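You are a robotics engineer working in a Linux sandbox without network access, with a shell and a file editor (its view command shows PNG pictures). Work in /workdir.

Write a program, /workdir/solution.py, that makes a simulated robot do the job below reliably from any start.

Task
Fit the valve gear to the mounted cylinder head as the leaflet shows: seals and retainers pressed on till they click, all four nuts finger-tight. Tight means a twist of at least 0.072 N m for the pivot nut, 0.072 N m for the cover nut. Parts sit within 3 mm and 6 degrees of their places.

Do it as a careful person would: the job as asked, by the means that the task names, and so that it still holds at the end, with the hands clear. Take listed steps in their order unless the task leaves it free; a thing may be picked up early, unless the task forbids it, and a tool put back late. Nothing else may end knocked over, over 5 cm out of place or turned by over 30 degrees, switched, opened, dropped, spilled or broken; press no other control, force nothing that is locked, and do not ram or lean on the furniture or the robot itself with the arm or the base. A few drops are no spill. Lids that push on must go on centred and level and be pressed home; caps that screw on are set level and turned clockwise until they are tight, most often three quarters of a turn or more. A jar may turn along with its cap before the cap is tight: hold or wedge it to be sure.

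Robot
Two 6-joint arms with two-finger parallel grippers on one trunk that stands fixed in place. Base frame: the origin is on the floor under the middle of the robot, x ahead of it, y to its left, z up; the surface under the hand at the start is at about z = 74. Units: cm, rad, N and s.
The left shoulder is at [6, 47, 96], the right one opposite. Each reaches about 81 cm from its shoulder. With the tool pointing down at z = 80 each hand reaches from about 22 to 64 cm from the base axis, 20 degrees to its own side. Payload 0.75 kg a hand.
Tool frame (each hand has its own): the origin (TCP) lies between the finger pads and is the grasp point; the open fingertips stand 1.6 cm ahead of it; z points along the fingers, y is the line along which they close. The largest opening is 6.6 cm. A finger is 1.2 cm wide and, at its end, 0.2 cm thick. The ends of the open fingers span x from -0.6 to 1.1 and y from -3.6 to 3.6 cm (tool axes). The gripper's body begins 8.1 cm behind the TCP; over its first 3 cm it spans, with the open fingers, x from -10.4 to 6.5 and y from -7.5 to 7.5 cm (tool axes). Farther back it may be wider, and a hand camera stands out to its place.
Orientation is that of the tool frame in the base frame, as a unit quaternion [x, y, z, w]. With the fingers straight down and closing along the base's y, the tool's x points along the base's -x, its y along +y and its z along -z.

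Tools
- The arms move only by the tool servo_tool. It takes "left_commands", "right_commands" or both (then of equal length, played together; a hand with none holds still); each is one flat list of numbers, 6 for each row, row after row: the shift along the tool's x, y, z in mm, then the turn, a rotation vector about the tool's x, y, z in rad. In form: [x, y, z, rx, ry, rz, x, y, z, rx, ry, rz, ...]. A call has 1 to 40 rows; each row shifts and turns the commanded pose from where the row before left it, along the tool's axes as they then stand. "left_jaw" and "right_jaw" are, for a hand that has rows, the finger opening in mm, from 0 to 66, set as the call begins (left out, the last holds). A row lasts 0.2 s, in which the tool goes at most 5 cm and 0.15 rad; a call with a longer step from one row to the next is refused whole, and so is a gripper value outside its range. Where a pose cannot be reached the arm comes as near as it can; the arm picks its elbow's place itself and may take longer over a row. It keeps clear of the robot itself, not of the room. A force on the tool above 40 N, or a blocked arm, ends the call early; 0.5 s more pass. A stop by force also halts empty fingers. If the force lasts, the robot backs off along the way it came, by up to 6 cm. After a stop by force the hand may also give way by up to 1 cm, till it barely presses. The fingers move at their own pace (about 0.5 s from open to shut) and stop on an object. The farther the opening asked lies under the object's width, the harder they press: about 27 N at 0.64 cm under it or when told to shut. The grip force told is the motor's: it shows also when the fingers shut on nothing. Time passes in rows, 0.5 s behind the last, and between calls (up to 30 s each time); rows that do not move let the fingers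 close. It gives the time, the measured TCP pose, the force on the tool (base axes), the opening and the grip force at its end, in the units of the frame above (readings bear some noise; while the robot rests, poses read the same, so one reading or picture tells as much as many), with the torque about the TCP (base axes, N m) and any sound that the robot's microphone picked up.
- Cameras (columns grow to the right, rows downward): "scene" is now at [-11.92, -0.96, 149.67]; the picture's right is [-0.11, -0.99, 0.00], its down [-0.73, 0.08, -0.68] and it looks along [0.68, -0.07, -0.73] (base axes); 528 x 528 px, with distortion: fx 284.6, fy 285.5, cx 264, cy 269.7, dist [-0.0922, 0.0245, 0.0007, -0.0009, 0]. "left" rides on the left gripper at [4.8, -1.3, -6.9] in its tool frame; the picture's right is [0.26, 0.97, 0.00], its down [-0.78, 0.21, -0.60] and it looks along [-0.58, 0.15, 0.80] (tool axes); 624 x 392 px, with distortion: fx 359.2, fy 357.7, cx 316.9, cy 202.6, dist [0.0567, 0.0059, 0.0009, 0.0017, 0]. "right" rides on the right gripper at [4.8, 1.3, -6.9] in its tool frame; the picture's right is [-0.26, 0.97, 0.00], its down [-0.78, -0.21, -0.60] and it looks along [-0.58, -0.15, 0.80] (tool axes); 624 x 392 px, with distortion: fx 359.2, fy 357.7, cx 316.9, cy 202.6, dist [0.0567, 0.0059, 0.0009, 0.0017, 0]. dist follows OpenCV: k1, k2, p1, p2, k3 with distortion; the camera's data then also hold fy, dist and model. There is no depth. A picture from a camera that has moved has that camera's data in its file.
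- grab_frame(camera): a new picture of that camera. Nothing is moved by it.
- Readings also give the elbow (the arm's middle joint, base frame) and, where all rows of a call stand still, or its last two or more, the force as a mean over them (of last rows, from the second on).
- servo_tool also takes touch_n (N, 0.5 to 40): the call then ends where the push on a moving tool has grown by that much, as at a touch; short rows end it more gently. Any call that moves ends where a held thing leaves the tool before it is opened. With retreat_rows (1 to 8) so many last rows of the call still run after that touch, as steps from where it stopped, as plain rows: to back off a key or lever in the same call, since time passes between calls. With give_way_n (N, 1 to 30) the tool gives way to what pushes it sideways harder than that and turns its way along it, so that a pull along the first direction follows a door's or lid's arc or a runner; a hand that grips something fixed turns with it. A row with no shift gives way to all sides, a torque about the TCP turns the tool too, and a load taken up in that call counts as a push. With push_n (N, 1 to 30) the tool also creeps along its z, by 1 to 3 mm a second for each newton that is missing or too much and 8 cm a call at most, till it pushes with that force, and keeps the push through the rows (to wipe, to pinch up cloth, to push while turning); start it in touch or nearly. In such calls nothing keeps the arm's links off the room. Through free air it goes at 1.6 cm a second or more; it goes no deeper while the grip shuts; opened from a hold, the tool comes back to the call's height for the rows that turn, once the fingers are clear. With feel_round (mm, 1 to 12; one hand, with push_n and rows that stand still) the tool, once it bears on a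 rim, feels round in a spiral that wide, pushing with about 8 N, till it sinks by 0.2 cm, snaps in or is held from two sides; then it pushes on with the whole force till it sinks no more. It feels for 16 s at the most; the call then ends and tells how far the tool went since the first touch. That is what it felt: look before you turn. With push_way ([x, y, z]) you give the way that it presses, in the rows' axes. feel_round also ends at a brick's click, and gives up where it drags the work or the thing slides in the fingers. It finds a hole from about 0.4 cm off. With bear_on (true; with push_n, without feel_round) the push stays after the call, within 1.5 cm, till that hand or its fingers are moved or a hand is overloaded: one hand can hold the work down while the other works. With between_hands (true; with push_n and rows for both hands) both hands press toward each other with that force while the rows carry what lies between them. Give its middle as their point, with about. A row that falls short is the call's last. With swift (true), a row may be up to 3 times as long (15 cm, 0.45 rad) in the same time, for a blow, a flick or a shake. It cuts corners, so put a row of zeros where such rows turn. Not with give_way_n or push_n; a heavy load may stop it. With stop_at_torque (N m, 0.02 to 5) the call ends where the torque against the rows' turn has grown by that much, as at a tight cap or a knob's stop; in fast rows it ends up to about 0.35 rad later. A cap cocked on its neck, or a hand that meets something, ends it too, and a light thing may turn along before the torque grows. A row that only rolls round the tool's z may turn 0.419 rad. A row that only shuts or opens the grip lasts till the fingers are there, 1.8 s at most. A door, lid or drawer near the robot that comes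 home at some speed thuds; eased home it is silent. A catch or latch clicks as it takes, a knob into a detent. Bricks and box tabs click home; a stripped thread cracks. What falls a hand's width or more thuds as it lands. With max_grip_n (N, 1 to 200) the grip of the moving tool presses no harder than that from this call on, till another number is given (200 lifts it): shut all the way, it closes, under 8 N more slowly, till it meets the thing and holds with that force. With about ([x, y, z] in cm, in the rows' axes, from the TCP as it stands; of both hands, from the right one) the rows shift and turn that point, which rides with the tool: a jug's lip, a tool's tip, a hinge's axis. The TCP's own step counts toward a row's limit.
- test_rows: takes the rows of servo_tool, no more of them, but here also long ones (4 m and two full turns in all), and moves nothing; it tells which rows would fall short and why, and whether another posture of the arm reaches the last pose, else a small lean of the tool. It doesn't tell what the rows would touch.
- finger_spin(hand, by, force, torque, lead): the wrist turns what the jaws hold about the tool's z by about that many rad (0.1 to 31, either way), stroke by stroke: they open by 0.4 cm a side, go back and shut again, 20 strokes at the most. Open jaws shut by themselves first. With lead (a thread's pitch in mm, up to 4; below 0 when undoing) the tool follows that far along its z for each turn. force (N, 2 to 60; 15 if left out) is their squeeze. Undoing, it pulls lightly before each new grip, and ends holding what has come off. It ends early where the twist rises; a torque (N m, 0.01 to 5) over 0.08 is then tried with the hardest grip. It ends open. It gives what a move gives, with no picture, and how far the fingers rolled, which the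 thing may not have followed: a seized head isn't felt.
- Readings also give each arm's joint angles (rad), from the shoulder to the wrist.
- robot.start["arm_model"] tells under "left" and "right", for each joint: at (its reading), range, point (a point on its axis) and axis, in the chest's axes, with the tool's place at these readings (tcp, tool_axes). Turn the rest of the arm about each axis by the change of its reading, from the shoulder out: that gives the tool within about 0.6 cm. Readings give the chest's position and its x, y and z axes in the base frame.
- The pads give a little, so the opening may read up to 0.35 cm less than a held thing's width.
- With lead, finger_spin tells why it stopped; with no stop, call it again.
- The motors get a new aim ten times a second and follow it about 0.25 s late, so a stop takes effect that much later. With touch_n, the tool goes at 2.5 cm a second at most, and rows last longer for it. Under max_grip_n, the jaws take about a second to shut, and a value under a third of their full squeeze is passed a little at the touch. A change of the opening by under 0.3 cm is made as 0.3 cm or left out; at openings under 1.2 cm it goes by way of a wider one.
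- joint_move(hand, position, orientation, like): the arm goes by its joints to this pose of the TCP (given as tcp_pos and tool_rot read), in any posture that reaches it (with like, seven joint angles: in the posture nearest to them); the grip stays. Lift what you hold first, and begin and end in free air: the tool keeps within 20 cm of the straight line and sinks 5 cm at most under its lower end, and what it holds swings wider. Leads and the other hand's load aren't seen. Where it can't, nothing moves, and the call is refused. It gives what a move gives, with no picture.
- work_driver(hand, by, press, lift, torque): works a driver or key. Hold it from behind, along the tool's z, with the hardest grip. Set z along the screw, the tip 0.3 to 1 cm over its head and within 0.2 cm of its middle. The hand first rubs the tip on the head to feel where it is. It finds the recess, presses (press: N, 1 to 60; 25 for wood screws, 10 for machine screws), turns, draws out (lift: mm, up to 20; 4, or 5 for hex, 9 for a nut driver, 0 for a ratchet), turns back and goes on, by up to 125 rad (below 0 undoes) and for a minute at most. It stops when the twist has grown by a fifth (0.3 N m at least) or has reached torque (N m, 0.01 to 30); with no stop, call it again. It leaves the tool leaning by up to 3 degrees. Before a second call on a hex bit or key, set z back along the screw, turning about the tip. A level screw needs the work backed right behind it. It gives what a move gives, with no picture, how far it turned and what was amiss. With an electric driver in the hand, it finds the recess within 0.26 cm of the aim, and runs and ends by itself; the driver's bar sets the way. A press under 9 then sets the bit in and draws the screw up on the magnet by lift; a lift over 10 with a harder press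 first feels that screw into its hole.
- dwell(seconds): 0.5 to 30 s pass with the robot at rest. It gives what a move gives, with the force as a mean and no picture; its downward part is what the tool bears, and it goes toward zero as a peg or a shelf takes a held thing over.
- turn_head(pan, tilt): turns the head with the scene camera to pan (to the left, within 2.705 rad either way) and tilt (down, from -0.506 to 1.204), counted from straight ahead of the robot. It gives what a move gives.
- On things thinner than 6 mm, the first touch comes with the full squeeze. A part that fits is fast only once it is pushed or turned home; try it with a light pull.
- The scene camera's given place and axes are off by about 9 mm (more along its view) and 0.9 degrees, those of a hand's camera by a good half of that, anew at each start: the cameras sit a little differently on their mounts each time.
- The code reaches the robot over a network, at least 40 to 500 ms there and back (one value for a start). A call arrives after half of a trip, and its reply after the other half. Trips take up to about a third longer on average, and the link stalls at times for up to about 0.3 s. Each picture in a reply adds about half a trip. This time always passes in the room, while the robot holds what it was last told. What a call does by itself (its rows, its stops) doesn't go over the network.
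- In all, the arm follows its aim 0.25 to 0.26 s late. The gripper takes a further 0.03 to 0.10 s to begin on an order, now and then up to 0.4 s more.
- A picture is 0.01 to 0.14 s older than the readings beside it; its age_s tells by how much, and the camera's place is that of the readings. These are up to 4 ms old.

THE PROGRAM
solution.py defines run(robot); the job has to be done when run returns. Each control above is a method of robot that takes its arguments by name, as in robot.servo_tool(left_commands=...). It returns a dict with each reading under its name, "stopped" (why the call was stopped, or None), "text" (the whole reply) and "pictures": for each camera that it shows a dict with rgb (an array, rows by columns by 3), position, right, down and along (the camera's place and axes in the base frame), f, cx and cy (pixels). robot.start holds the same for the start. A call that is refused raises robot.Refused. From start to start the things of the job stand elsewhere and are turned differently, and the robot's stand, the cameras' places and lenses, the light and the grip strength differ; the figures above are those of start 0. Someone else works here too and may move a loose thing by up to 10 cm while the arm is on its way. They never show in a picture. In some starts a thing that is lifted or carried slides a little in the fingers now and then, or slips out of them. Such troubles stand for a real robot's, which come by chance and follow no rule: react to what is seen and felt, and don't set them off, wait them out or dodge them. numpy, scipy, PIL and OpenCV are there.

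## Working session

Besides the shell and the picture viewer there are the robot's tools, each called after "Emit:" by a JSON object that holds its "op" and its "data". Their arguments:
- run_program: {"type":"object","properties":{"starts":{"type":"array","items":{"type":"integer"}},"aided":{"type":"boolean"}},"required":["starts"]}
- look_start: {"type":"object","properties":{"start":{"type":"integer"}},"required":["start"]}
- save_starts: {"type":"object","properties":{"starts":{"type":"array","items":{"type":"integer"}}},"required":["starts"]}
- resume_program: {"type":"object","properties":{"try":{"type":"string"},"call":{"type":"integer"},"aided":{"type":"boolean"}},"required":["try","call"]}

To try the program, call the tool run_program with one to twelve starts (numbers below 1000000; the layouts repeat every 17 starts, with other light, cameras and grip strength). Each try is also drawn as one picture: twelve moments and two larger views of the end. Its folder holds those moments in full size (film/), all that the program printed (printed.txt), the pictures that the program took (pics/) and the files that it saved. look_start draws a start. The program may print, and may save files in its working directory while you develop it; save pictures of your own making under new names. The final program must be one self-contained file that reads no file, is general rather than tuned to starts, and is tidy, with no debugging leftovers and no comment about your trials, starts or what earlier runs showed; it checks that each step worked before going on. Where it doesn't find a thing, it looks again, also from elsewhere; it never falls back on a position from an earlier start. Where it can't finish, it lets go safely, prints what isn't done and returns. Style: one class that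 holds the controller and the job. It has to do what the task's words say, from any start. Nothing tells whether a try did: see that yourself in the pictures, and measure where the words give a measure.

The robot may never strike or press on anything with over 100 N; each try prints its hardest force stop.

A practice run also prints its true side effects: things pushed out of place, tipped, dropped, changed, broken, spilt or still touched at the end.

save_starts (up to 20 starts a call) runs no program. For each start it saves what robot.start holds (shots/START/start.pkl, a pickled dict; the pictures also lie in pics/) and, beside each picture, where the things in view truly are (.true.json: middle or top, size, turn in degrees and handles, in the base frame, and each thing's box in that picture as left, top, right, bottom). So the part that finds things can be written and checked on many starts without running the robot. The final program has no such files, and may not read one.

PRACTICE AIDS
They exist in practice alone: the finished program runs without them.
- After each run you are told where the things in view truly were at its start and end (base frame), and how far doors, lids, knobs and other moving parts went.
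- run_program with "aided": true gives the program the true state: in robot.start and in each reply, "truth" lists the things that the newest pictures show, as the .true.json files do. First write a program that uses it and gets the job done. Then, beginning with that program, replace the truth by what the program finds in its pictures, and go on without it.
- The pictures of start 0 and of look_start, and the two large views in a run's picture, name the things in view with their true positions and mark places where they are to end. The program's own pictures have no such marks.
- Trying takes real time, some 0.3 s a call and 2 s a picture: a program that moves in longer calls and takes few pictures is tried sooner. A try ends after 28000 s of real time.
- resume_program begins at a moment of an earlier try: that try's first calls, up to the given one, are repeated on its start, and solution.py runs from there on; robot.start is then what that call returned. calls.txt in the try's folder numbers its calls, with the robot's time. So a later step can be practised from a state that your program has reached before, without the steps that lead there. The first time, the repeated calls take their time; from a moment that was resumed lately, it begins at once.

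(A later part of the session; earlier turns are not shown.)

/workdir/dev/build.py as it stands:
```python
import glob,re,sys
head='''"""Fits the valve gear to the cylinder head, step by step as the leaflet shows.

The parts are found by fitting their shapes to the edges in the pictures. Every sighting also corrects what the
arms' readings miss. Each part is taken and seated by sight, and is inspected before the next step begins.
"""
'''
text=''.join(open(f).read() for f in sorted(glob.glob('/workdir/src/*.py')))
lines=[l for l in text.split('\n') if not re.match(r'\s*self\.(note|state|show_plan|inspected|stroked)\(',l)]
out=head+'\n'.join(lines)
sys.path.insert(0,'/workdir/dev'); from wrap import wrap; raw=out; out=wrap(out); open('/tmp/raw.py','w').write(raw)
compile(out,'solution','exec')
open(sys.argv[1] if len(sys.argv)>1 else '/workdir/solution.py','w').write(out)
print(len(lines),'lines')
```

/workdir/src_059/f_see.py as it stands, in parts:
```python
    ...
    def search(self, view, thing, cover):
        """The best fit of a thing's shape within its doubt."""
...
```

```bash
cd /workdir; python3 - <<'EOF'
import glob,re,numpy as np,collections
F=collections.Counter();M=collections.Counter()
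for f in glob.glob('runs/0[345]*/log.txt'):
    for l in open(f):
        m=re.search(r'stroke (\d+) \[([^\]]*)\] (\S+)',l)
        if m:
            w=np.array(m[2].split(),float); z=float(m[3]) if m[3][0].isdigit() else 0
            if 12<z<14.2 and w.max()>1.5: M[round(w.max(),2)]+=1; F[round(w[0],2)]+=w[0]>1.5
            if 12<z<14.2 and w.max()>1.56: print(f,l.strip())
print(sorted(M.items())); print(sorted(F.items()))
EOF
```

```text
runs/053_start118/log.txt 1564 #738    stroke 4 [inf] 13.62 0.0 [-0.39  0.81 -1.94]
runs/053_start118/log.txt 1601 #756    stroke 8 [inf] 13.56 0.1 [ 0.1  -0.59 -1.2 ]
runs/053_start118/log.txt 1616 #764    stroke 10 [inf] 13.53 0.2 [-3.1   4.48 -2.44]
runs/053_start118/log.txt 1764 #832    stroke 24 [inf] 13.26 0.3 [ 1.09 -1.97 -1.17]
runs/053_start118/log.txt 1780 #840    stroke 26 [inf] 13.24 0.4 [-6.03  9.15 -1.49]
runs/053_start118/log.txt 1799 #853    stroke 0 [inf] 13.27 0.0 [ 1.11 -1.78 -0.98]
runs/053_start118/log.txt 1816 #862    stroke 2 [inf] 13.25 0.1 [-0.65  1.5  -1.69]
runs/053_start118/log.txt 1842 #875    stroke 5 [inf] 13.21 0.2 [-0.87  0.85 -0.72]
runs/053_start118/log.txt 1915 #909    stroke 12 [inf] 13.08 0.3 [ 6.2  -8.45 -1.32]
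runs/053_start118/log.txt 1918 #912    stroke 13 [inf] 13.08 0.4 [ 2.68 -3.96 -0.43]
runs/047_start89/log.txt 1827 #690    stroke 0 [inf] 13.76 0.0 [ 5.9 -6.8  2. ]
runs/047_start89/log.txt 1897 #725    stroke 5 [inf] 13.63 0.0 [ 5.4 -4.9  0.1]
runs/047_start89/log.txt 1930 #741    stroke 8 [inf] 13.55 0.1 [ 4.2 -3.4  0.1]
runs/055_start146/log.txt 1608 #763    stroke 1 [inf] 13.59 0.0 [7.65 5.48 0.81]
runs/055_start146/log.txt 1612 #766    stroke 2 [inf] 13.59 0.1 [8.79 5.66 1.06]
runs/055_start146/log.txt 1616 #769    stroke 3 [inf] 13.59 0.2 [ 2.72  2.01 -0.84]
runs/055_start146/log.txt 1631 #777    stroke 5 [inf] 13.59 0.2 [-4.   -2.29 -0.93]
runs/055_start146/log.txt 1648 #788    stroke 7 [inf] 13.57 0.3 [ 4.48  3.03 -2.05]
runs/055_start146/log.txt 1689 #810    stroke 11 [inf] 13.52 0.2 [-0.65 -0.83 -1.18]
runs/055_start146/log.txt 1717 #824    stroke 14 [inf] 13.48 0.3 [ 2.39  1.56 -1.39]
runs/055_start146/log.txt 1982 #960    stroke 38 [inf] 13.07 -0.0 [9.82 6.61 0.76]
runs/055_start146/log.txt 2010 #976    stroke 1 [inf] 13.07 -0.1 [10.55  6.83  0.44]
runs/055_start146/log.txt 2026 #985    stroke 3 [inf] 13.07 -0.1 [ 3.36  2.37 -0.14]
runs/055_start146/log.txt 2035 #991    stroke 4 [inf] 13.07 0.0 [7.04 4.81 1.46]
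runs/055_start146/log.txt 2055 #1004    stroke 6 [inf] 13.07 0.0 [-1.27 -0.98 -1.24]
runs/055_start146/log.txt 2172 #1068    stroke 3 [inf] 13.05 -0.1 [-2.26 -1.46 -0.96]
runs/055_start146/log.txt 2180 #1074    stroke 4 [inf] 13.05 0.0 [-0.68 -0.25  0.16]
runs/055_start146/log.txt 2234 #1105    stroke 9 [inf] 13.05 0.0 [-7.55 -4.48 -3.74]
runs/055_start146/log.txt 2254 #1118    stroke 11 [inf] 13.05 0.0 [9.27 6.22 0.57]
runs/055_start146/log.txt 2300 #1146    stroke 15 [inf] 13.05 -0.1 [3.52 2.18 0.61]
runs/055_start146/log.txt 2308 #1151    stroke 16 [inf] 13.05 0.0 [-3.99 -2.52 -3.1 ]
runs/055_start146/log.txt 2312 #1154    stroke 17 [inf] 13.05 0.1 [-3.76 -2.33 -2.16]
runs/055_start146/log.txt 2317 #1157    stroke 18 [inf] 13.05 0.2 [ 5.02  3.55 -1.75]
runs/055_start146/log.txt 2479 #1245    stroke 0 [inf] 12.96 0.0 [7.23 3.98 0.5 ]
runs/047_start95/log.txt 1608 #794    stroke 21 [inf] 13.21 0.0 [9.6 6.1 3.7]
runs/047_start95/log.txt 1757 #872    stroke 36 [inf] 13.05 0.1 [3.4 1.  4.7]
runs/055_start139/log.txt 1267 #620    stroke 12 [inf] 13.41 0.0 [ 8.48 -7.34  0.25]
runs/055_start139/log.txt 1383 #684    stroke 24 [inf] 13.18 0.1 [-1.85  1.04 -3.85]
runs/055_start139/log.txt 1411 #702    stroke 27 [inf] 13.14 0.2 [ 2.63 -2.76 -2.14]
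runs/055_start139/log.txt 1915 #993    stroke 24 [inf] 13.22 0.0 [ 7.2  -7.9   0.66]
runs/055_start139/log.txt 1921 #998    stroke 25 [inf] 13.22 0.1 [ 7.84 -8.37  0.01]
runs/047_start92/log.txt 1608 #815    stroke 6 [inf] 13.44 0.0 [-0.2  0.4  0.2]
runs/047_start92/log.txt 1615 #822    stroke 7 [inf] 13.44 0.1 [8.2 6.1 1. ]
runs/047_start92/log.txt 1738 #881    stroke 18 [inf] 13.05 0.2 [7.4 7.  2.2]
runs/047_start92/log.txt 1764 #895    stroke 21 [inf] 13.05 0.3 [6.1 3.8 2. ]
runs/045_start84/log.txt 1887 #860    stroke 24 [1.73 1.54] 13.14 0.0 [-9.2  7.1 -0.9]
runs/047_start90/log.txt 1203 #560    stroke 15 [inf] 13.06 0.0 [5.1 5.1 0.6]
runs/047_start90/log.txt 1207 #563    stroke 16 [inf] 13.06 0.1 [7.7 6.3 1.3]
runs/055_start141/log.txt 992 #476    stroke 5 [inf] 13.45 0.0 [-0.35  0.11 -1.32]
runs/053_start115/log.txt 1219 #530    stroke 1 [inf] 13.71 0.0 [ 4.   -3.56  0.01]
runs/053_start115/log.txt 1254 #548    stroke 4 [inf] 13.63 0.1 [ 8.37 -7.67  1.07]
runs/053_start115/log.txt 1271 #557    stroke 6 [inf] 13.58 0.2 [ 3.64 -3.7  -1.37]
runs/053_start115/log.txt 1288 #565    stroke 8 [inf] 13.54 0.3 [ 6.62 -5.76 -0.64]
runs/047_start88/log.txt 2014 #964    stroke 27 [inf] 13.12 0.0 [ 8.9 -8.6  0.6]
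runs/047_start88/log.txt 2051 #987    stroke 31 [inf] 13.06 0.1 [ 9.5 -7.6  1.8]
runs/055_start145/log.txt 1588 #773    stroke 17 [inf] 13.27 0.0 [  7.29 -10.39  -0.12]
runs/055_start145/log.txt 1657 #808    stroke 24 [inf] 13.15 0.1 [ 6.11 -7.44 -1.35]
runs/055_start145/log.txt 1671 #816    stroke 26 [inf] 13.13 0.2 [-0.79  0.98 -1.46]
runs/055_start145/log.txt 1676 #820    stroke 27 [inf] 13.13 0.3 [-2.65  4.47 -3.52]
runs/055_start145/log.txt 1680 #823    stroke 28 [inf] 13.13 0.3 [ 1.55 -1.66 -0.91]
runs/055_start145/log.txt 1683 #826    stroke 29 [inf] 13.13 0.3 [ 4.59 -5.96 -2.41]
runs/055_start145/log.txt 1688 #830    stroke 30 [inf] 13.13 0.3 [ 6.47 -8.4  -1.47]
runs/055_start145/log.txt 1692 #833    stroke 31 [inf] 13.13 0.3 [ 5.62 -7.78 -1.19]
runs/055_start145/log.txt 1706 #841    stroke 33 [inf] 13.11 0.3 [ 4.25 -5.24 -2.18]
runs/055_start145/log.txt 1743 #861    stroke 37 [inf] 13.05 0.3 [ 4.13 -5.53 -1.32]
runs/055_start145/log.txt 1747 #864    stroke 38 [inf] 13.05 0.3 [ 2.71 -4.   -1.32]
runs/055_start145/log.txt 1750 #867    stroke 39 [inf] 13.05 0.3 [-1.09  2.09 -1.92]
runs/055_start145/log.txt 1756 #872    stroke 40 [inf] 13.05 0.3 [ 6.88 -9.71  0.29]
runs/055_start145/log.txt 1776 #885    stroke 0 [inf] 13.16 0.0 [ 5.8  -8.54 -0.39]
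runs/055_start145/log.txt 1781 #890    stroke 1 [inf] 13.16 0.1 [ 5.96 -8.06 -0.52]
runs/055_start145/log.txt 1798 #900    stroke 3 [inf] 13.14 0.2 [ 7.32 -9.93  0.51]
runs/055_start145/log.txt 1803 #905    stroke 4 [inf] 13.14 0.3 [ 4.71 -6.79  0.01]
runs/055_start145/log.txt 1943 #980    stroke 15 [inf] 13.05 -0.1 [ 4.04 -5.67 -1.33]
runs/058_start146/log.txt 1600 #759    stroke 0 [2.57] 13.61 0.0 high -0.84 [3.  2.7 1.6]
runs/058_start146/log.txt 1639 #781    stroke 4 [2.44] 13.57 -0.1 high -0.56 [9.8 5.5 6. ]
runs/058_start146/log.txt 1644 #786    stroke 5 [2.43] 13.57 -0.1 high -0.76 [-3.9 -3.5 -0.3]
runs/058_start146/log.txt 1649 #791    stroke 6 [2.44] 13.57 -0.1 high -0.74 [8.7 4.7 7.1]
runs/058_start146/log.txt 1655 #796    stroke 7 [2.44] 13.57 -0.1 high -0.75 [10.4  5.4  6. ]
runs/058_start146/log.txt 1660 #801    stroke 8 [2.44] 13.57 -0.1 high -0.6 [10.2  6.3  5.1]
runs/058_start146/log.txt 1866 #902    stroke 26 [2.45] 13.21 -0.1 high -0.29 [6.4 4.  0.9]
runs/053_start119/log.txt 1180 #547    stroke 11 [inf] 13.29 0.0 [ 9.62 10.31  3.52]
runs/053_start119/log.txt 1198 #558    stroke 13 [inf] 13.25 0.1 [-0.58 -0.46 -2.68]
runs/053_start119/log.txt 1215 #568    stroke 15 [inf] 13.2 0.2 [ 5.81  5.48 -0.21]
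runs/053_start119/log.txt 1396 #662    stroke 0 [inf] 13.65 0.0 [5.61 5.91 1.16]
runs/053_start112/log.txt 1601 #761    stroke 0 [inf] 13.64 0.0 [ 2.52  1.59 -0.6 ]
runs/053_start112/log.txt 1626 #776    stroke 3 [inf] 13.6 0.1 [6.47 4.56 0.51]
runs/053_start112/log.txt 1640 #784    stroke 5 [inf] 13.58 0.2 [ 0.53  0.55 -3.38]
runs/053_start112/log.txt 1726 #834    stroke 13 [inf] 13.49 0.0 [-4.34 -2.59 -4.91]
runs/053_start112/log.txt 1792 #869    stroke 20 [inf] 13.37 0.1 [-0.29  0.2  -3.32]
runs/053_start112/log.txt 1860 #907    stroke 27 [inf] 13.24 0.2 [-2.68 -1.75 -4.15]
runs/053_start112/log.txt 1933 #952    stroke 34 [inf] 13.16 0.1 [4.68 2.98 0.93]
runs/053_start112/log.txt 1939 #958    stroke 35 [inf] 13.16 0.2 [-3.66 -2.67 -2.02]
runs/053_start112/log.txt 1976 #979    stroke 2 [inf] 13.1 0.0 [-1.75 -0.88 -2.27]
runs/055_start140/log.txt 1462 #625    stroke 14 [inf] 13.11 0.0 [-6.13  5.12 -5.03]
runs/055_start140/log.txt 1502 #643    stroke 18 [inf] 13.05 0.1 [10.78 -9.57  0.36]
runs/055_start140/log.txt 1618 #705    stroke 0 [inf] 13.69 0.0 [-2.14  1.62 -2.19]
runs/055_start140/log.txt 1909 #821    stroke 22 [inf] 13.05 -0.2 [ 3.42 -3.86 -0.17]
runs/053_start116/log.txt 1900 #760    stroke 15 [inf] 13.05 0.0 [ 1.46  0.45 -2.76]
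runs/055_start155/log.txt 1260 #565    stroke 8 [inf] 13.57 0.0 [-4.89 -3.38 -0.89]
runs/055_start149/log.txt 1076 #521    stroke 9 [inf] 13.31 0.0 [-3.52  3.72 -3.63]
runs/055_start149/log.txt 1163 #560    stroke 17 [inf] 13.05 0.1 [ 8.85 -8.58  1.26]
runs/055_start135/log.txt 2386 #934    stroke 30 [inf] 13.05 0.0 [-1.44  1.72  0.85]
[(np.float64(1.51), 48), (np.float64(1.52), 42), (np.float64(1.53), 16), (np.float64(1.54), 9), (np.float64(1.73), 1), (np.float64(2.43), 1), (np.float64(2.44), 4), (np.float64(2.45), 1), (np.float64(2.57), 1), (np.float64(inf), 94)]
[(np.float64(1.32), np.int64(0)), (np.float64(1.33), np.int64(0)), (np.float64(1.34), np.int64(0)), (np.float64(1.35), np.int64(0)), (np.float64(1.36), np.int64(0)), (np.float64(1.37), np.int64(0)), (np.float64(1.38), np.int64(0)), (np.float64(1.39), np.int64(0)), (np.float64(1.4), np.int64(0)), (np.float64(1.41), np.int64(0)), (np.float64(1.42), np.int64(0)), (np.float64(1.43), np.int64(0)), (np.float64(1.45), np.int64(0)), (np.float64(1.46), np.int64(0)), (np.float64(1.48), np.int64(0)), (np.float64(1.49), np.int64(0)), (np.float64(1.5), np.int64(0)), (np.float64(1.51), np.int64(20)), (np.float64(1.52), np.int64(18)), (np.float64(1.53), np.int64(7)), (np.float64(1.54), np.int64(6)), (np.float64(1.73), np.int64(1)), (np.float64(2.43), np.int64(1)), (np.float64(2.44), np.int64(4)), (np.float64(2.45), np.int64(1)), (np.float64(2.57), np.int64(1)), (np.float64(inf), np.int64(94))]
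```

```bash
cd /workdir; python3 dev/build.py; awk 'length>120' solution.py | wc -l; python3 -m pyflakes solution.py 2>&1 | head; python3 -c "import ast;ast.parse(open('solution.py').read())"; diff dev/final_059.py solution.py; cp -r src src_060; cp solution.py dev/final_060.py
```

```text
2881 lines
0
python3.13: No module named pyflakes
1699,1700c1699,1709
<     def plan_shove(self, thing, spot, present):
<         """The next push on a short free way to a place where taking the part costs less than at present, or None."""
---
>     def openness(self, thing, shift):
>         """In what share of the ways that a part may turn a hand could take it, so far from where it lies."""
>         things, self.things = self.things, [other for other in self.things if other is not thing]
>         twins = [self.new_thing(thing.name, pose(thing.pose[:3, 3] + shift, yaw) @ pose(axes=thing.pose[:3, :3]))
>                  for yaw in np.arange(0, 180, 36) * DEG]
>         share = np.mean([bool(self.takers(twin, self.ways_for(twin), 1)) for twin in twins])
>         self.things = things
>         return share
> 
>     def plan_shove(self, thing, cost_at, limit, margin):
>         """The next push on a short way, free by the margin, to a shift whose cost is low; None above the limit."""
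1705c1714
<             return gap_to(thing.form, apply(inv(shifted(thing.pose, shift)), others), 0.6)
---
>             return gap_to(thing.form, apply(inv(shifted(thing.pose, shift)), others), margin + 0.1)
1712c1721
<         best = (present + 1, None)
---
>         best = (limit, None)
1717c1726
<                     cost = distance + self.later_cost(thing, spot, shifted(thing.pose, distance * way))
---
>                     cost = distance + cost_at(distance * way)
1723,1724c1732,1742
<     def plan_straighten(self, spot):
<         """The arm, and the tool's pose in the head's frame, for closing the fingers on a seated rocker's valve arm."""
---
>     def next_push(self, thing, spot, present):
>         """A push toward a place where a part is taken better than at present, or else may be once it has turned."""
>         push = self.plan_shove(thing, lambda by: self.later_cost(thing, spot, shifted(thing.pose, by)), present + 1,
>                                0.5)
>         if push or present < math.inf or (self.loaded() and not self.shunned["dead end"]):
>             return push
>         self.shunned["dead end"] += 1
>         return self.plan_shove(thing, lambda by: 42 - 40 * self.openness(thing, by), 42, 0.05)
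> 
>     def plan_straighten(self, spot, yaw):
>         """The arm, and the tool's pose in the head's frame, for gripping the valve arm of a rocker with this yaw."""
1728c1746,1747
<             grip = spot.place @ hand_pose([-2.4, 0, 0.2 + 0.56 * math.sin(tilt)], heading * DEG, tilt, over)
---
>             grip = spot.place @ pose(yaw=yaw) @ hand_pose([-2.4, 0, 0.2 + 0.56 * math.sin(tilt)], heading * DEG, tilt,
>                                                           over)
2016a2036,2039
>         self.look_for_lost()
>         if self.wanted()[thing.name] and arm.holds:
>             self.put_aside(arm)
>             self.lost_at = middle_of(thing)
2233c2256
<             gripped = -0.3 < arm.opening - width < 0.22
---
>             gripped = -0.3 < arm.opening - width < 0.18
2257,2267c2280,2291
<     def straighten(self, spot):
<         """Turns a rocker back into line by closing the fingers gently on its valve arm."""
<         arm, grip = self.plan_straighten(spot)
<         self.travel(arm, shifted(self.head.pose @ grip, 2.5 * UP), 2.4)
<         tool = self.pose_in(self.look(arm), self.head) @ grip
<         self.slide(arm, shifted(tool, 0.4 * UP), speed=0.5, free=False)
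<         self.settle(arm, tool, 0.06, 0.12, free=False)
<         self.shut(arm, 10)
<         self.grip(arm, 2.2)
<         self.slide(arm, shifted(tool, 2.5 * UP), speed=0.6, free=False)
<         self.back_off(arm, 1)
---
>     def straighten(self, spot, skew):
>         """Turns a rocker back into line, step by step, by closing the fingers gently on its valve arm."""
>         for yaw in np.linspace(skew, 0, int(abs(skew) / (13 * DEG)) + 2)[1:]:
>             arm, grip = self.plan_straighten(spot, yaw)
>             self.travel(arm, shifted(self.head.pose @ grip, 2.5 * UP), 2.4)
>             tool = self.pose_in(self.look(arm), self.head) @ grip
>             self.slide(arm, shifted(tool, 0.4 * UP), speed=0.5, free=False)
>             self.settle(arm, tool, 0.06, 0.12, free=False)
>             self.shut(arm, 10)
>             self.grip(arm, 2.2)
>             self.slide(arm, shifted(tool, 2.5 * UP), speed=0.6, free=False)
>             self.back_off(arm, 1)
2296a2321,2322
>         if spot.name == "rocker":
>             poses += [pose(yaw=side * yaw * DEG) for yaw in range(20, 90, 6) for side in (1, -1)]
2413c2439
<         """Lays a grid over the table and lists the poses from which the hands can overlook it."""
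---
>         """Lays a grid over the table and lists the poses from which a hand, empty or loaded, can overlook it."""
2417c2443,2444
<             view = Record(**{**vars(arm.view), "held": [(fingers_form(6.6), inv(arm.mount))]})
---
>             views = [Record(**{**vars(arm.view), "held": [(fingers_form(opening), inv(arm.mount))]})
>                      for opening in (6.6, 0.6)]
2422,2423c2449,2450
<                     view.pose = tool @ arm.mount
<                     self.lookouts.append(Record(arm=arm, tool=tool, shows=self.coverage(view), used=0))
---
>                     views[0].pose = views[1].pose = tool @ arm.mount
>                     self.lookouts.append(Record(arm=arm, tool=tool, shows=[*map(self.coverage, views)], used=0))
2430c2457,2458
<             self.lookouts.sort(key=lambda out: -out.shows @ interest * 0.4 ** out.used * (1 - 0.35 * out.arm.parked))
---
>             self.lookouts.sort(key=lambda out: -out.shows[bool(out.arm.holds)] @ interest
>                                * 0.4 ** out.used * (1 - 0.35 * out.arm.parked))
2690,2691c2718,2719
<             interest = np.exp(-np.sum((self.table - self.lost_at)[..., :2] ** 2, -1).ravel() / 150) + 0.02
<             self.lost_at = None
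---
>             squares = np.sum((self.table - self.lost_at)[..., :2] ** 2, -1).ravel()
>             interest, self.lost_at = 10 * np.exp(-squares / 12) + np.exp(-squares / 150) + 0.02, None
2695c2723
<         """Makes sure that a loose part of this kind is known, if need be by looking all over the bench."""
---
>         """Finds the loose parts of this kind, or at least one, if need be by looking all over the bench."""
2697c2725
<         self.explore(np.ones(self.table[..., 0].size), lambda _: self.loose(name), 14)
---
>         self.explore(np.ones(self.table[..., 0].size), lambda _: self.loose(name) and not self.wanted()[name], 14)
2729c2757
<         while pushes < 8:
---
>         while pushes < 12:
2731c2759
<             push = cost > AWKWARD and self.plan_shove(thing, spot, cost)
---
>             push = cost > AWKWARD and self.next_push(thing, spot, cost)
2749a2778
>             self.seek(name)
2813c2842,2843
<         if found.sure < SEEN or abs(self.skew_of(spot, found)) < (3.7 + 0.4 * count) * DEG:
---
>         skew = self.skew_of(spot, found) if found.sure >= SEEN else 0.0
>         if abs(skew) < (3.7 + 0.4 * count) * DEG:
2820c2850
<         self.straighten(spot)
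---
>         self.straighten(spot, skew)
```

Emit:
{"op": "run_program", "data": {"starts": [188,190,191,192,193,194,195,196,197,198,199,200], "aided": false}}

```text
start 188: the program ran to its end; ended at 3835 s after 1426 calls; force stops 0; side effects: none; picture: runs/060_start188/film.png
truly, at the start (base frame, cm): valve spring middle [51.9, 42.9, 75.5], turned -59.0 degrees; push rod middle [40.5, 46.0, 79.8], turned -90.0 degrees; valve spring middle [56.6, 32.1, 75.5], turned -82.0 degrees; push rod middle [40.5, 42.0, 79.8], turned -90.0 degrees; rocker arm middle [43.0, 12.2, 74.5], turned 61.0 degrees; guide plate middle [41.6, -10.5, 74.8], turned 54.0 degrees; cork gasket middle [53.8, 4.4, 74.6], turned -90.0 degrees; rocker cover middle [58.9, 55.0, 77.5], turned 114.0 degrees; stem seal middle [38.3, 30.4, 74.4], turned -51.0 degrees; stem seal middle [43.6, 51.2, 74.4], turned -107.0 degrees; spring retainer middle [37.4, 23.0, 74.4], turned -61.0 degrees; spring retainer middle [33.8, 0.2, 74.4], turned -149.0 degrees; pivot nut middle [53.1, 36.5, 74.6], turned -144.0 degrees; pivot nut middle [31.6, 50.8, 74.6], turned -122.0 degrees; cover nut middle [36.6, 5.5, 74.5], turned 160.0 degrees; orange banded socket middle [31.3, -30.5, 75.5], turned -90.0 degrees
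truly, at the end (base frame, cm): valve spring middle [47.8, 24.2, 83.9], turned -105.0 degrees; rocker arm middle [50.4, 19.8, 86.7], turned -89.0 degrees; valve spring middle [47.8, 19.8, 83.9], turned 29.0 degrees; push rod middle [52.9, 24.3, 81.0], turned -56.0 degrees; rocker arm middle [50.5, 24.2, 86.7], turned -88.0 degrees; guide plate middle [51.6, 22.0, 84.2], turned -90.0 degrees; cork gasket middle [52.2, 18.7, 83.8], turned -41.0 degrees; rocker cover middle [58.9, 55.0, 77.5], turned 114.0 degrees; spring retainer middle [47.8, 24.2, 85.6], turned 119.0 degrees; spring retainer middle [47.8, 19.8, 85.6], turned -119.0 degrees; pivot nut middle [50.5, 24.2, 87.6], turned 179.0 degrees; black banded socket middle [31.3, -41.7, 75.5], turned -90.0 degrees; green banded socket middle [31.3, -36.1, 75.5], turned -90.0 degrees; white banded socket middle [36.7, -44.5, 75.5], turned -90.0 degrees; yellow banded socket middle [36.7, -38.9, 75.5], turned -90.0 degrees; orange banded socket middle [31.3, -30.5, 75.5], turned -90.0 degrees
the spring is no longer where it was; trying again
the rocker has left the fingers; trying again
the gasket lies otherwise than it seemed from afar; trying again
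the gasket has left the fingers; trying again
the arm was stopped on its way; trying again
the gasket is nowhere to be seen; trying again
the gasket is nowhere to be seen; trying again
the gasket is nowhere to be seen; trying again
the gasket is nowhere to be seen; trying again
the gasket is nowhere to be seen; trying again
the gasket is nowhere to be seen; trying again
the arm was stopped on its way; trying again
the gasket is nowhere to be seen; trying again
the gasket is nowhere to be seen; trying again
the gasket is nowhere to be seen; trying again
the gasket is nowhere to be seen; trying again
the gasket is nowhere to be seen; trying again
the gasket is nowhere to be seen; trying again
the gasket is nowhere to be seen; trying again
the gasket is nowhere to be seen; trying again
the gasket is nowhere to be seen; trying again
the gasket is nowhere to be seen; trying again
the gasket could not be fitted
not done: gasket, cover, cover nut, cover nut

start 190: the program ran to its end; ended at 3228 s after 1557 calls; force stops 0; side effects: none; picture: runs/060_start190/film.png
truly, at the start (base frame, cm): valve spring middle [42.1, 21.4, 75.5], turned 133.0 degrees; push rod middle [45.5, 31.0, 79.8], turned -90.0 degrees; rocker arm middle [42.9, -8.7, 74.5], turned -100.0 degrees; valve spring middle [50.3, 24.3, 75.5], turned 180.0 degrees; push rod middle [45.5, 27.0, 79.8], turned -90.0 degrees; rocker arm middle [34.6, -14.0, 74.5], turned 160.0 degrees; guide plate middle [45.1, -17.8, 74.8], turned -97.0 degrees; cork gasket middle [57.9, -8.9, 74.6], turned -88.0 degrees; rocker cover middle [60.5, 37.1, 77.5], turned 82.0 degrees; stem seal middle [37.0, -0.1, 74.4], turned -59.0 degrees; spring retainer middle [45.1, -3.5, 74.4], turned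 -38.0 degrees; spring retainer middle [34.9, 4.9, 74.4], turned -174.0 degrees; pivot nut middle [53.4, 16.1, 74.6], turned -165.0 degrees; pivot nut middle [35.3, -21.7, 74.6], turned 163.0 degrees; cover nut middle [40.9, 11.9, 74.5], turned -40.0 degrees; bronze bush middle [43.5, 50.0, 74.6], turned -90.0 degrees
truly, at the end (base frame, cm): rocker cover middle [55.1, 7.0, 87.1], turned -90.0 degrees; cover nut middle [55.1, 1.3, 89.6], turned -98.0 degrees; orange banded socket middle [36.3, -45.5, 75.5], turned -90.0 degrees; green banded socket middle [36.3, -51.1, 75.5], turned -90.0 degrees; pink banded socket middle [41.7, -48.3, 75.5], turned -90.0 degrees; black banded socket middle [36.3, -56.7, 75.5], turned -90.0 degrees; yellow banded socket middle [41.7, -53.9, 75.5], turned -90.0 degrees; bronze bush middle [43.5, 50.0, 74.6], turned -90.0 degrees; white banded socket middle [41.7, -59.5, 75.5], turned -90.0 degrees; steel plate middle [42.5, 60.0, 74.9], turned -90.0 degrees; thrust washer middle [50.5, 50.0, 74.9], turned -90.0 degrees
the fingers missed the rocker; trying again
the gasket does not go on; trying again
the valve gear is fitted

start 191: the program ran to its end; ended at 3587 s after 1525 calls; force stops 1, the hardest at 40 N; side effects: none; picture: runs/060_start191/film.png
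truly, at the start (base frame, cm): valve spring middle [31.4, 24.4, 75.5], turned 92.0 degrees; push rod middle [40.5, 31.0, 79.8], turned -90.0 degrees; rocker arm middle [28.6, 1.9, 74.5], turned 4.0 degrees; valve spring middle [47.2, 16.1, 75.5], turned -112.0 degrees; push rod middle [40.5, 27.0, 79.8], turned -90.0 degrees; rocker arm middle [44.4, -7.0, 74.5], turned -13.0 degrees; guide plate middle [39.8, 0.5, 74.8], turned -10.0 degrees; cork gasket middle [56.0, -9.4, 74.6], turned -88.0 degrees; rocker cover middle [57.7, 36.1, 77.5], turned -26.0 degrees; stem seal middle [39.3, -23.4, 74.4], turned -28.0 degrees; spring retainer middle [38.6, 14.7, 74.4], turned -39.0 degrees; pivot nut middle [61.2, 17.7, 74.6], turned 8.0 degrees; pivot nut middle [38.1, 22.3, 74.6], turned -36.0 degrees; cover nut middle [48.0, -27.9, 74.5], turned 170.0 degrees; cover nut middle [37.6, -17.5, 74.5], turned -139.0 degrees; bronze bush middle [38.5, 50.0, 74.6], turned -90.0 degrees
truly, at the end (base frame, cm): rocker cover middle [50.1, 7.1, 87.1], turned -91.0 degrees; cover nut middle [50.1, 1.3, 89.6], turned 103.0 degrees; orange banded socket middle [31.3, -45.5, 75.5], turned -90.0 degrees; green banded socket middle [31.3, -51.1, 75.5], turned -90.0 degrees; pink banded socket middle [36.7, -48.3, 75.5], turned -90.0 degrees; black banded socket middle [31.3, -56.7, 75.5], turned -90.0 degrees; yellow banded socket middle [36.7, -53.9, 75.5], turned -90.0 degrees; bronze bush middle [38.5, 50.0, 74.6], turned -90.0 degrees; white banded socket middle [36.7, -59.5, 75.5], turned -90.0 degrees; thrust washer middle [45.5, 50.0, 74.9], turned -90.0 degrees; steel plate middle [37.5, 60.0, 74.9], turned -90.0 degrees; call-out tray middle [54.5, -57.0, 75.4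], turned -90.0 degrees; clutch hub middle [53.5, 58.8, 76.1], turned -90.0 degrees
the fingers missed the retainer; trying again
the gasket does not go on; trying again
the valve gear is fitted

start 192: the program ran to its end; ended at 2845 s after 1136 calls; force stops 2, the hardest at 41 N; side effects: none; picture: runs/060_start192/film.png
truly, at the start (base frame, cm): valve spring middle [36.0, -7.3, 75.5], turned -175.0 degrees; push rod middle [35.5, 16.0, 79.8], turned -90.0 degrees; rocker arm middle [30.0, -2.5, 74.5], turned -83.0 degrees; valve spring middle [33.2, -17.7, 75.5], turned -102.0 degrees; push rod middle [35.5, 12.0, 79.8], turned -90.0 degrees; rocker arm middle [38.0, -39.2, 74.5], turned 59.0 degrees; guide plate middle [34.8, -25.9, 74.8], turned 20.0 degrees; cork gasket middle [54.2, -30.1, 74.6], turned -79.0 degrees; rocker cover middle [51.0, 21.9, 77.5], turned 98.0 degrees; stem seal middle [42.0, 3.8, 74.4], turned 114.0 degrees; spring retainer middle [42.5, -17.4, 74.4], turned 98.0 degrees; spring retainer middle [40.8, 10.6, 74.4], turned 61.0 degrees; pivot nut middle [37.6, -0.5, 74.6], turned -116.0 degrees; pivot nut middle [47.7, 1.5, 74.6], turned -92.0 degrees; cover nut middle [30.4, -8.6, 74.5], turned -5.0 degrees; cover nut middle [30.8, 7.8, 74.5], turned 26.0 degrees
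truly, at the end (base frame, cm): rocker cover middle [45.1, -8.0, 87.1], turned -90.0 degrees; steel plate middle [32.5, 45.0, 74.9], turned -90.0 degrees; bronze bush middle [33.5, 35.0, 74.6], turned -90.0 degrees; steel plate middle [32.5, 58.5, 74.9], turned -90.0 degrees; orange banded socket middle [26.3, -60.5, 75.5], turned -90.0 degrees; thrust washer middle [40.5, 35.0, 74.9], turned -90.0 degrees; pink banded socket middle [31.7, -63.3, 75.5], turned -90.0 degrees; green banded socket middle [26.3, -66.1, 75.5], turned -90.0 degrees; clutch hub middle [48.5, 43.8, 76.1], turned -90.0 degrees; yellow banded socket middle [31.7, -68.9, 75.5], turned -90.0 degrees; clutch basket middle [48.5, 58.5, 75.7], turned -90.0 degrees; black banded socket middle [26.3, -71.7, 75.5], turned -90.0 degrees; white banded socket middle [31.7, -74.5, 75.5], turned -90.0 degrees
the cover nut has left the fingers; trying again
the valve gear is fitted

start 193: the program ran to its end; ended at 2292 s after 1071 calls; force stops 0; side effects: none; picture: runs/060_start193/film.png
truly, at the start (base frame, cm): valve spring middle [52.9, 32.7, 75.5], turned 33.0 degrees; push rod middle [40.5, 46.0, 79.8], turned -90.0 degrees; rocker arm middle [31.2, 27.2, 74.5], turned -151.0 degrees; valve spring middle [30.6, 37.1, 75.5], turned -74.0 degrees; push rod middle [40.5, 42.0, 79.8], turned -90.0 degrees; rocker arm middle [47.3, -10.3, 74.5], turned -139.0 degrees; guide plate middle [38.4, -9.5, 74.8], turned -88.0 degrees; cork gasket middle [58.1, 0.6, 74.7], turned -92.0 degrees; rocker cover middle [56.7, 52.5, 77.5], turned -77.0 degrees; stem seal middle [45.1, 2.9, 74.4], turned 141.0 degrees; stem seal middle [46.5, 8.7, 74.4], turned -151.0 degrees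; spring retainer middle [41.0, 23.2, 74.4], turned -93.0 degrees; spring retainer middle [35.7, 13.3, 74.4], turned -30.0 degrees; pivot nut middle [31.8, 33.1, 74.6], turned -95.0 degrees; pivot nut middle [53.6, 41.3, 74.6], turned -62.0 degrees; cover nut middle [59.4, 37.9, 74.5], turned 18.0 degrees
truly, at the end (base frame, cm): cork gasket middle [50.2, 22.0, 83.5], turned -90.0 degrees; rocker cover middle [50.0, 22.0, 87.1], turned -90.0 degrees; cover nut middle [50.1, 27.7, 89.6], turned 39.0 degrees; cover nut middle [50.1, 16.3, 89.6], turned 115.0 degrees; black banded socket middle [31.3, -41.7, 75.5], turned -90.0 degrees; green banded socket middle [31.3, -36.1, 75.5], turned -90.0 degrees; white banded socket middle [36.7, -44.5, 75.5], turned -90.0 degrees; yellow banded socket middle [36.7, -38.9, 75.5], turned -90.0 degrees; orange banded socket middle [31.3, -30.5, 75.5], turned -90.0 degrees; pink banded socket middle [36.7, -33.3, 75.5], turned -90.0 degrees; call-out tray middle [54.5, -42.0, 75.4], turned -90.0 degrees; bronze bush middle [38.5, 65.0, 74.6], turned -90.0 degrees; thrust washer middle [45.5, 65.0, 74.9], turned -90.0 degrees
the gasket lies otherwise than it seemed from afar; trying again
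the cover nut has left the fingers; trying again
the valve gear is fitted

start 194: the program ran to its end; ended at 3181 s after 1350 calls; force stops 1, the hardest at 42 N; side effects: none; picture: runs/060_start194/film.png
truly, at the start (base frame, cm): valve spring middle [31.2, 12.3, 75.5], turned -40.0 degrees; push rod middle [40.5, 16.0, 79.8], turned -90.0 degrees; rocker arm middle [37.3, 0.5, 74.5], turned 121.0 degrees; valve spring middle [33.1, 24.3, 75.5], turned 173.0 degrees; push rod middle [40.5, 12.0, 79.8], turned -90.0 degrees; rocker arm middle [37.3, -42.1, 74.5], turned 113.0 degrees; guide plate middle [36.8, -20.9, 74.8], turned 93.0 degrees; cork gasket middle [53.0, -29.3, 74.9], turned -86.0 degrees; rocker cover middle [56.1, 16.5, 77.5], turned 155.0 degrees; stem seal middle [51.6, 2.3, 74.4], turned -61.0 degrees; spring retainer middle [41.0, -28.0, 74.4], turned -61.0 degrees; spring retainer middle [62.8, -29.6, 74.4], turned -79.0 degrees; cover nut middle [48.0, -41.1, 74.5], turned 1.0 degrees; cover nut middle [60.0, -19.2, 74.5], turned -100.0 degrees; bronze bush middle [38.5, 35.0, 74.6], turned -90.0 degrees
truly, at the end (base frame, cm): rocker cover middle [50.2, -8.0, 87.1], turned -90.0 degrees; steel plate middle [37.5, 45.0, 74.9], turned -90.0 degrees; bronze bush middle [38.5, 35.0, 74.6], turned -90.0 degrees; orange banded socket middle [31.3, -60.5, 75.5], turned -90.0 degrees; steel plate middle [37.5, 58.5, 74.9], turned -90.0 degrees; thrust washer middle [45.5, 35.0, 74.9], turned -90.0 degrees; pink banded socket middle [36.7, -63.3, 75.5], turned -90.0 degrees; green banded socket middle [31.3, -66.1, 75.5], turned -90.0 degrees; yellow banded socket middle [36.7, -68.9, 75.5], turned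 -90.0 degrees; clutch hub middle [53.5, 43.8, 76.1], turned -90.0 degrees; black banded socket middle [31.3, -71.7, 75.5], turned -90.0 degrees; clutch basket middle [53.5, 58.5, 75.7], turned -90.0 degrees
the plate has left the fingers; trying again
the gasket does not go on; trying again
the gasket does not go on; trying again
the valve gear is fitted

start 195: the program ran to its end; ended at 5103 s after 2127 calls; force stops 1, the hardest at 46 N; side effects: none; picture: runs/060_start195/film.png
truly, at the start (base frame, cm): valve spring middle [36.9, -6.8, 75.5], turned 85.0 degrees; push rod middle [40.5, 26.0, 79.8], turned -90.0 degrees; rocker arm middle [59.0, -1.1, 74.5], turned -19.0 degrees; valve spring middle [30.6, 8.4, 75.5], turned 4.0 degrees; push rod middle [40.5, 22.0, 79.8], turned -90.0 degrees; rocker arm middle [31.3, -12.9, 74.5], turned -125.0 degrees; guide plate middle [42.6, -22.6, 74.8], turned 68.0 degrees; cork gasket middle [53.7, -14.7, 74.6], turned -97.0 degrees; rocker cover middle [52.7, 30.1, 77.5], turned 173.0 degrees; stem seal middle [33.0, 18.5, 74.4], turned -19.0 degrees; stem seal middle [41.8, -9.8, 74.4], turned 124.0 degrees; spring retainer middle [49.9, 13.0, 74.4], turned -84.0 degrees; spring retainer middle [34.1, 3.4, 74.4], turned 57.0 degrees; pivot nut middle [38.7, 11.3, 74.6], turned -110.0 degrees; pivot nut middle [26.9, -23.1, 74.6], turned -158.0 degrees; cover nut middle [39.9, 0.6, 74.5], turned 15.0 degrees
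truly, at the end (base frame, cm): cork gasket middle [50.1, 2.0, 83.5], turned -90.0 degrees; rocker cover middle [50.1, 1.9, 87.1], turned -90.0 degrees; cover nut middle [50.1, -3.7, 89.6], turned 70.0 degrees; cover nut middle [50.1, 7.7, 89.6], turned 99.0 degrees; orange banded socket middle [31.3, -50.5, 75.5], turned -90.0 degrees; green banded socket middle [31.3, -56.1, 75.5], turned -90.0 degrees; bronze bush middle [38.5, 45.0, 74.6], turned -90.0 degrees; pink banded socket middle [36.7, -53.3, 75.5], turned -90.0 degrees; steel plate middle [37.5, 55.0, 74.9], turned -90.0 degrees; yellow banded socket middle [36.7, -58.9, 75.5], turned -90.0 degrees; black banded socket middle [31.3, -61.7, 75.5], turned -90.0 degrees; thrust washer middle [45.5, 45.0, 74.9], turned -90.0 degrees; white banded socket middle [36.7, -64.5, 75.5], turned -90.0 degrees; steel plate middle [37.5, 68.5, 74.9], turned -90.0 degrees; clutch hub middle [53.5, 53.8, 76.1], turned -90.0 degrees
the rocker is nowhere to be seen; trying again
the valve gear is fitted

start 196: the program ran to its end; ended at 3257 s after 1502 calls; force stops 0; side effects: none; picture: runs/060_start196/film.png
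truly, at the start (base frame, cm): valve spring middle [58.4, 25.1, 75.5], turned -152.0 degrees; push rod middle [45.5, 21.0, 79.8], turned -90.0 degrees; rocker arm middle [47.4, -18.2, 74.5], turned -61.0 degrees; valve spring middle [46.5, -6.0, 75.5], turned 61.0 degrees; push rod middle [45.5, 17.0, 79.8], turned -90.0 degrees; rocker arm middle [35.4, -18.7, 74.5], turned -147.0 degrees; guide plate middle [47.1, -37.1, 74.8], turned 7.0 degrees; cork gasket middle [58.6, -20.8, 74.6], turned -95.0 degrees; rocker cover middle [62.2, 10.8, 77.5], turned 21.0 degrees; stem seal middle [62.2, 20.9, 74.4], turned 103.0 degrees; stem seal middle [42.0, 4.2, 74.4], turned -93.0 degrees; spring retainer middle [57.5, 31.7, 74.4], turned -67.0 degrees; spring retainer middle [49.8, -26.1, 74.4], turned 98.0 degrees; pivot nut middle [67.6, -17.3, 74.6], turned -28.0 degrees; pivot nut middle [46.4, -13.1, 74.6], turned -161.0 degrees; cover nut middle [39.0, 13.5, 74.5], turned 66.0 degrees
truly, at the end (base frame, cm): rocker cover middle [55.0, -3.0, 87.1], turned -90.0 degrees; cover nut middle [55.1, 2.7, 89.6], turned -41.0 degrees; cover nut middle [55.1, -8.7, 89.6], turned 36.0 degrees; orange banded socket middle [36.3, -55.5, 75.5], turned -90.0 degrees; steel plate middle [42.5, 50.0, 74.9], turned -90.0 degrees; bronze bush middle [43.5, 40.0, 74.6], turned -90.0 degrees; green banded socket middle [36.3, -61.1, 75.5], turned -90.0 degrees; pink banded socket middle [41.7, -58.3, 75.5], turned -90.0 degrees; black banded socket middle [36.3, -66.7, 75.5], turned -90.0 degrees; thrust washer middle [50.5, 40.0, 74.9], turned -90.0 degrees; yellow banded socket middle [41.7, -63.9, 75.5], turned -90.0 degrees; steel plate middle [42.5, 63.5, 74.9], turned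 -90.0 degrees; white banded socket middle [41.7, -69.5, 75.5], turned -90.0 degrees
the valve gear is fitted

start 197: the program ran to its end; ended at 3296 s after 1617 calls; force stops 0; side effects: none; picture: runs/060_start197/film.png
truly, at the start (base frame, cm): valve spring middle [37.7, -5.7, 75.5], turned 37.0 degrees; push rod middle [45.5, 16.0, 79.8], turned -90.0 degrees; rocker arm middle [39.2, 4.8, 74.5], turned 101.0 degrees; valve spring middle [49.1, -17.4, 75.5], turned 57.0 degrees; push rod middle [45.5, 12.0, 79.8], turned -90.0 degrees; rocker arm middle [38.1, -31.8, 74.5], turned 106.0 degrees; guide plate middle [51.2, -42.0, 74.8], turned -106.0 degrees; cork gasket middle [58.3, -27.9, 74.9], turned -91.0 degrees; rocker cover middle [64.4, 15.9, 77.5], turned -7.0 degrees; stem seal middle [41.4, -0.9, 74.4], turned -6.0 degrees; stem seal middle [51.1, 3.8, 74.4], turned -166.0 degrees; spring retainer middle [41.7, -21.1, 74.4], turned -85.0 degrees; spring retainer middle [49.9, -24.2, 74.4], turned -87.0 degrees; pivot nut middle [54.1, 13.7, 74.6], turned 7.0 degrees; pivot nut middle [50.5, -30.9, 74.6], turned -28.0 degrees; cover nut middle [41.1, 22.2, 74.5], turned -3.0 degrees
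truly, at the end (base frame, cm): cork gasket middle [55.1, -8.0, 83.5], turned 90.0 degrees; rocker cover middle [55.1, -8.0, 87.1], turned -90.0 degrees; cover nut middle [55.1, -2.3, 89.6], turned 110.0 degrees; steel plate middle [42.5, 45.0, 74.9], turned -90.0 degrees; bronze bush middle [43.5, 35.0, 74.6], turned -90.0 degrees; orange banded socket middle [36.3, -60.5, 75.5], turned -90.0 degrees; steel plate middle [42.5, 58.5, 74.9], turned -90.0 degrees; green banded socket middle [36.3, -66.1, 75.5], turned -90.0 degrees; thrust washer middle [50.5, 35.0, 74.9], turned -90.0 degrees; pink banded socket middle [41.7, -63.3, 75.5], turned -90.0 degrees; yellow banded socket middle [41.7, -68.9, 75.5], turned -90.0 degrees; black banded socket middle [36.3, -71.7, 75.5], turned -90.0 degrees
the gasket does not go on; trying again
the gasket does not go on; trying again
the gasket does not go on; trying again
the gasket does not go on; trying again
the fingers missed the gasket; trying again
the valve gear is fitted

start 198: the program ran to its end; ended at 2451 s after 1078 calls; force stops 0; side effects: none; picture: runs/060_start198/film.png
truly, at the start (base frame, cm): valve spring middle [31.4, 3.1, 75.5], turned -116.0 degrees; push rod middle [35.5, 26.0, 79.8], turned -90.0 degrees; rocker arm middle [57.2, -3.2, 74.5], turned 160.0 degrees; valve spring middle [36.1, -6.4, 75.5], turned 133.0 degrees; push rod middle [35.5, 22.0, 79.8], turned -90.0 degrees; rocker arm middle [35.3, -14.3, 74.5], turned 91.0 degrees; guide plate middle [35.8, -25.0, 74.8], turned -169.0 degrees; cork gasket middle [48.2, -18.5, 74.9], turned -90.0 degrees; rocker cover middle [52.7, 22.0, 77.5], turned -2.0 degrees; stem seal middle [33.6, -18.8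, 74.4], turned -79.0 degrees; stem seal middle [53.1, -6.6, 74.4], turned 176.0 degrees; spring retainer middle [36.5, 15.0, 74.4], turned -6.0 degrees; spring retainer middle [43.3, -33.8, 74.4], turned 36.0 degrees; pivot nut middle [42.8, -6.9, 74.6], turned -105.0 degrees; pivot nut middle [54.4, 13.1, 74.6], turned 2.0 degrees; cover nut middle [35.1, -31.9, 74.5], turned 52.0 degrees
truly, at the end (base frame, cm): rocker cover middle [45.0, 2.0, 87.1], turned -90.0 degrees; cover nut middle [45.1, -3.7, 89.6], turned 0.0 degrees; cover nut middle [45.1, 7.7, 89.6], turned 120.0 degrees; orange banded socket middle [26.3, -50.5, 75.5], turned -90.0 degrees; pink banded socket middle [31.7, -53.3, 75.5], turned -90.0 degrees; bronze bush middle [33.5, 45.0, 74.6], turned -90.0 degrees; green banded socket middle [26.3, -56.1, 75.5], turned -90.0 degrees; steel plate middle [32.5, 55.0, 74.9], turned -90.0 degrees; thrust washer middle [40.5, 45.0, 74.9], turned -90.0 degrees; yellow banded socket middle [31.7, -58.9, 75.5], turned -90.0 degrees; black banded socket middle [26.3, -61.7, 75.5], turned -90.0 degrees; white banded socket middle [31.7, -64.5, 75.5], turned -90.0 degrees; clutch hub middle [48.5, 53.8, 76.1], turned -90.0 degrees; steel plate middle [32.5, 68.5, 74.9], turned -90.0 degrees; call-out tray middle [49.5, -62.0, 75.4], turned -90.0 degrees
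the fingers missed the rocker; trying again
the valve gear is fitted

start 199: the program ran to its end; ended at 2777 s after 1231 calls; force stops 0; side effects: none; picture: runs/060_start199/film.png
truly, at the start (base frame, cm): valve spring middle [44.8, 32.6, 75.5], turned 176.0 degrees; push rod middle [35.5, 26.0, 79.8], turned -90.0 degrees; rocker arm middle [27.3, -19.2, 74.5], turned -78.0 degrees; valve spring middle [33.4, -5.1, 75.5], turned 73.0 degrees; push rod middle [35.5, 22.0, 79.8], turned -90.0 degrees; rocker arm middle [32.6, 9.6, 74.5], turned 161.0 degrees; guide plate middle [39.5, -31.6, 74.8], turned 19.0 degrees; cork gasket middle [48.1, -18.8, 74.9], turned -94.0 degrees; rocker cover middle [53.1, 17.1, 77.5], turned 85.0 degrees; stem seal middle [43.4, 26.2, 74.4], turned 132.0 degrees; stem seal middle [34.1, -20.9, 74.4], turned 147.0 degrees; spring retainer middle [27.0, -11.9, 74.4], turned 138.0 degrees; spring retainer middle [33.9, 1.8, 74.4], turned -38.0 degrees; pivot nut middle [25.5, 27.3, 74.6], turned -61.0 degrees; pivot nut middle [27.5, 16.5, 74.6], turned 156.0 degrees; cover nut middle [43.8, 19.5, 74.5], turned 121.0 degrees
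truly, at the end (base frame, cm): cork gasket middle [45.0, 2.0, 83.5], turned -90.0 degrees; rocker cover middle [45.1, 1.9, 87.1], turned -90.0 degrees; cover nut middle [45.1, 7.7, 89.6], turned -170.0 degrees; cover nut middle [45.1, -3.7, 89.6], turned 110.0 degrees; orange banded socket middle [26.3, -50.5, 75.5], turned -90.0 degrees; pink banded socket middle [31.7, -53.3, 75.5], turned -90.0 degrees; bronze bush middle [33.5, 45.0, 74.6], turned -90.0 degrees; green banded socket middle [26.3, -56.1, 75.5], turned -90.0 degrees; steel plate middle [32.5, 55.0, 74.9], turned -90.0 degrees; thrust washer middle [40.5, 45.0, 74.9], turned -90.0 degrees; yellow banded socket middle [31.7, -58.9, 75.5], turned -90.0 degrees; black banded socket middle [26.3, -61.7, 75.5], turned -90.0 degrees; white banded socket middle [31.7, -64.5, 75.5], turned -90.0 degrees; clutch hub middle [48.5, 53.8, 76.1], turned -90.0 degrees; steel plate middle [32.5, 68.5, 74.9], turned -90.0 degrees; call-out tray middle [49.5, -62.0, 75.4], turned -90.0 degrees
the rocker has left the fingers; trying again
the valve gear is fitted

start 200: the program ran to its end; ended at 2646 s after 1243 calls; force stops 0; side effects: none; picture: runs/060_start200/film.png
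truly, at the start (base frame, cm): valve spring middle [36.3, 4.8, 75.5], turned -177.0 degrees; push rod middle [40.5, 31.0, 79.8], turned -90.0 degrees; rocker arm middle [62.6, -16.7, 74.5], turned 6.0 degrees; valve spring middle [49.5, -1.6, 75.5], turned -79.0 degrees; push rod middle [40.5, 27.0, 79.8], turned -90.0 degrees; rocker arm middle [37.4, -27.8, 74.5], turned 175.0 degrees; guide plate middle [33.8, -6.0, 74.8], turned -93.0 degrees; cork gasket middle [53.5, -12.4, 74.9], turned -92.0 degrees; rocker cover middle [55.2, 21.6, 77.5], turned -173.0 degrees; stem seal middle [54.3, -2.5, 74.4], turned -68.0 degrees; spring retainer middle [40.1, -1.4, 74.4], turned -5.0 degrees; spring retainer middle [35.7, 10.8, 74.4], turned 2.0 degrees; pivot nut middle [34.1, 18.0, 74.6], turned -108.0 degrees; pivot nut middle [34.6, 29.3, 74.6], turned 127.0 degrees; cover nut middle [41.4, -5.7, 74.5], turned 28.0 degrees; cover nut middle [45.5, -18.0, 74.5], turned 176.0 degrees
truly, at the end (base frame, cm): cork gasket middle [50.1, 7.1, 83.5], turned -90.0 degrees; rocker cover middle [50.2, 7.0, 87.1], turned -90.0 degrees; cover nut middle [50.1, 1.3, 89.6], turned 109.0 degrees; orange banded socket middle [31.3, -45.5, 75.5], turned -90.0 degrees; green banded socket middle [31.3, -51.1, 75.5], turned -90.0 degrees; pink banded socket middle [36.7, -48.3, 75.5], turned -90.0 degrees; yellow banded socket middle [36.7, -53.9, 75.5], turned -90.0 degrees; black banded socket middle [31.3, -56.7, 75.5], turned -90.0 degrees; bronze bush middle [38.5, 50.0, 74.6], turned -90.0 degrees; white banded socket middle [36.7, -59.5, 75.5], turned -90.0 degrees; thrust washer middle [45.5, 50.0, 74.9], turned -90.0 degrees; steel plate middle [37.5, 60.0, 74.9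], turned -90.0 degrees; call-out tray middle [54.5, -57.0, 75.4], turned -90.0 degrees; clutch hub middle [53.5, 58.8, 76.1], turned -90.0 degrees
the retainer is no longer where it was; trying again
the retainer is no longer where it was; trying again
the plate has left the fingers; trying again
the gasket has left the fingers; trying again
the valve gear is fitted
```

```bash
cd /workdir; cmp solution.py dev/final_060.py && echo same; ls runs/060_start192/film; for s in 188 190 191 192 193 194 195 196 197 198 199 200; do echo $s $(ls runs/060_start$s/pics/*.png | wc -l) $(ls runs/060_start$s/pics | sed 's/\..*//' | sort -un | tail -4 | tr '\n' ' '); done; python3 -c "
import cv2,glob
for f in sorted(glob.glob('runs/060_start192/film/*'))[-3:]+['runs/060_start192/film.png']: print(f,cv2.imread(f).shape)"
```

```text
same
00_0s.png
01_60s.png
02_146s.png
03_247s.png
04_398s.png
05_619s.png
06_1000s.png
07_1239s.png
08_1527s.png
09_1879s.png
10_2320s.png
11_2845s.png
188 412 1489_left 1491_left 1493_left 1495_left
190 199 1377_left 1382_left 1384_left 1623_left
191 247 1336_right 1341_right 1344_left 1592_left
192 179 1061_right 1071_right 1073_right 1201_right
193 166 1008_left 1013_left 1015_left 1131_left
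194 203 1295_right 1300_right 1302_right 1416_right
195 410 2051_right 2056_right 2058_right 2203_right
196 175 1364_right 1369_right 1371_right 1568_right
197 228 1566_right 1571_right 1573_right 1685_right
198 175 1024_right 1029_right 1031_right 1140_right
199 181 1173_left 1178_left 1181_right 1296_right
200 185 1067_right 1072_right 1075_left 1308_left
runs/060_start192/film/09_1879s.png (400, 640, 3)
runs/060_start192/film/10_2320s.png (400, 640, 3)
runs/060_start192/film/11_2845s.png (400, 640, 3)
runs/060_start192/film.png (1000, 1280, 3)
```

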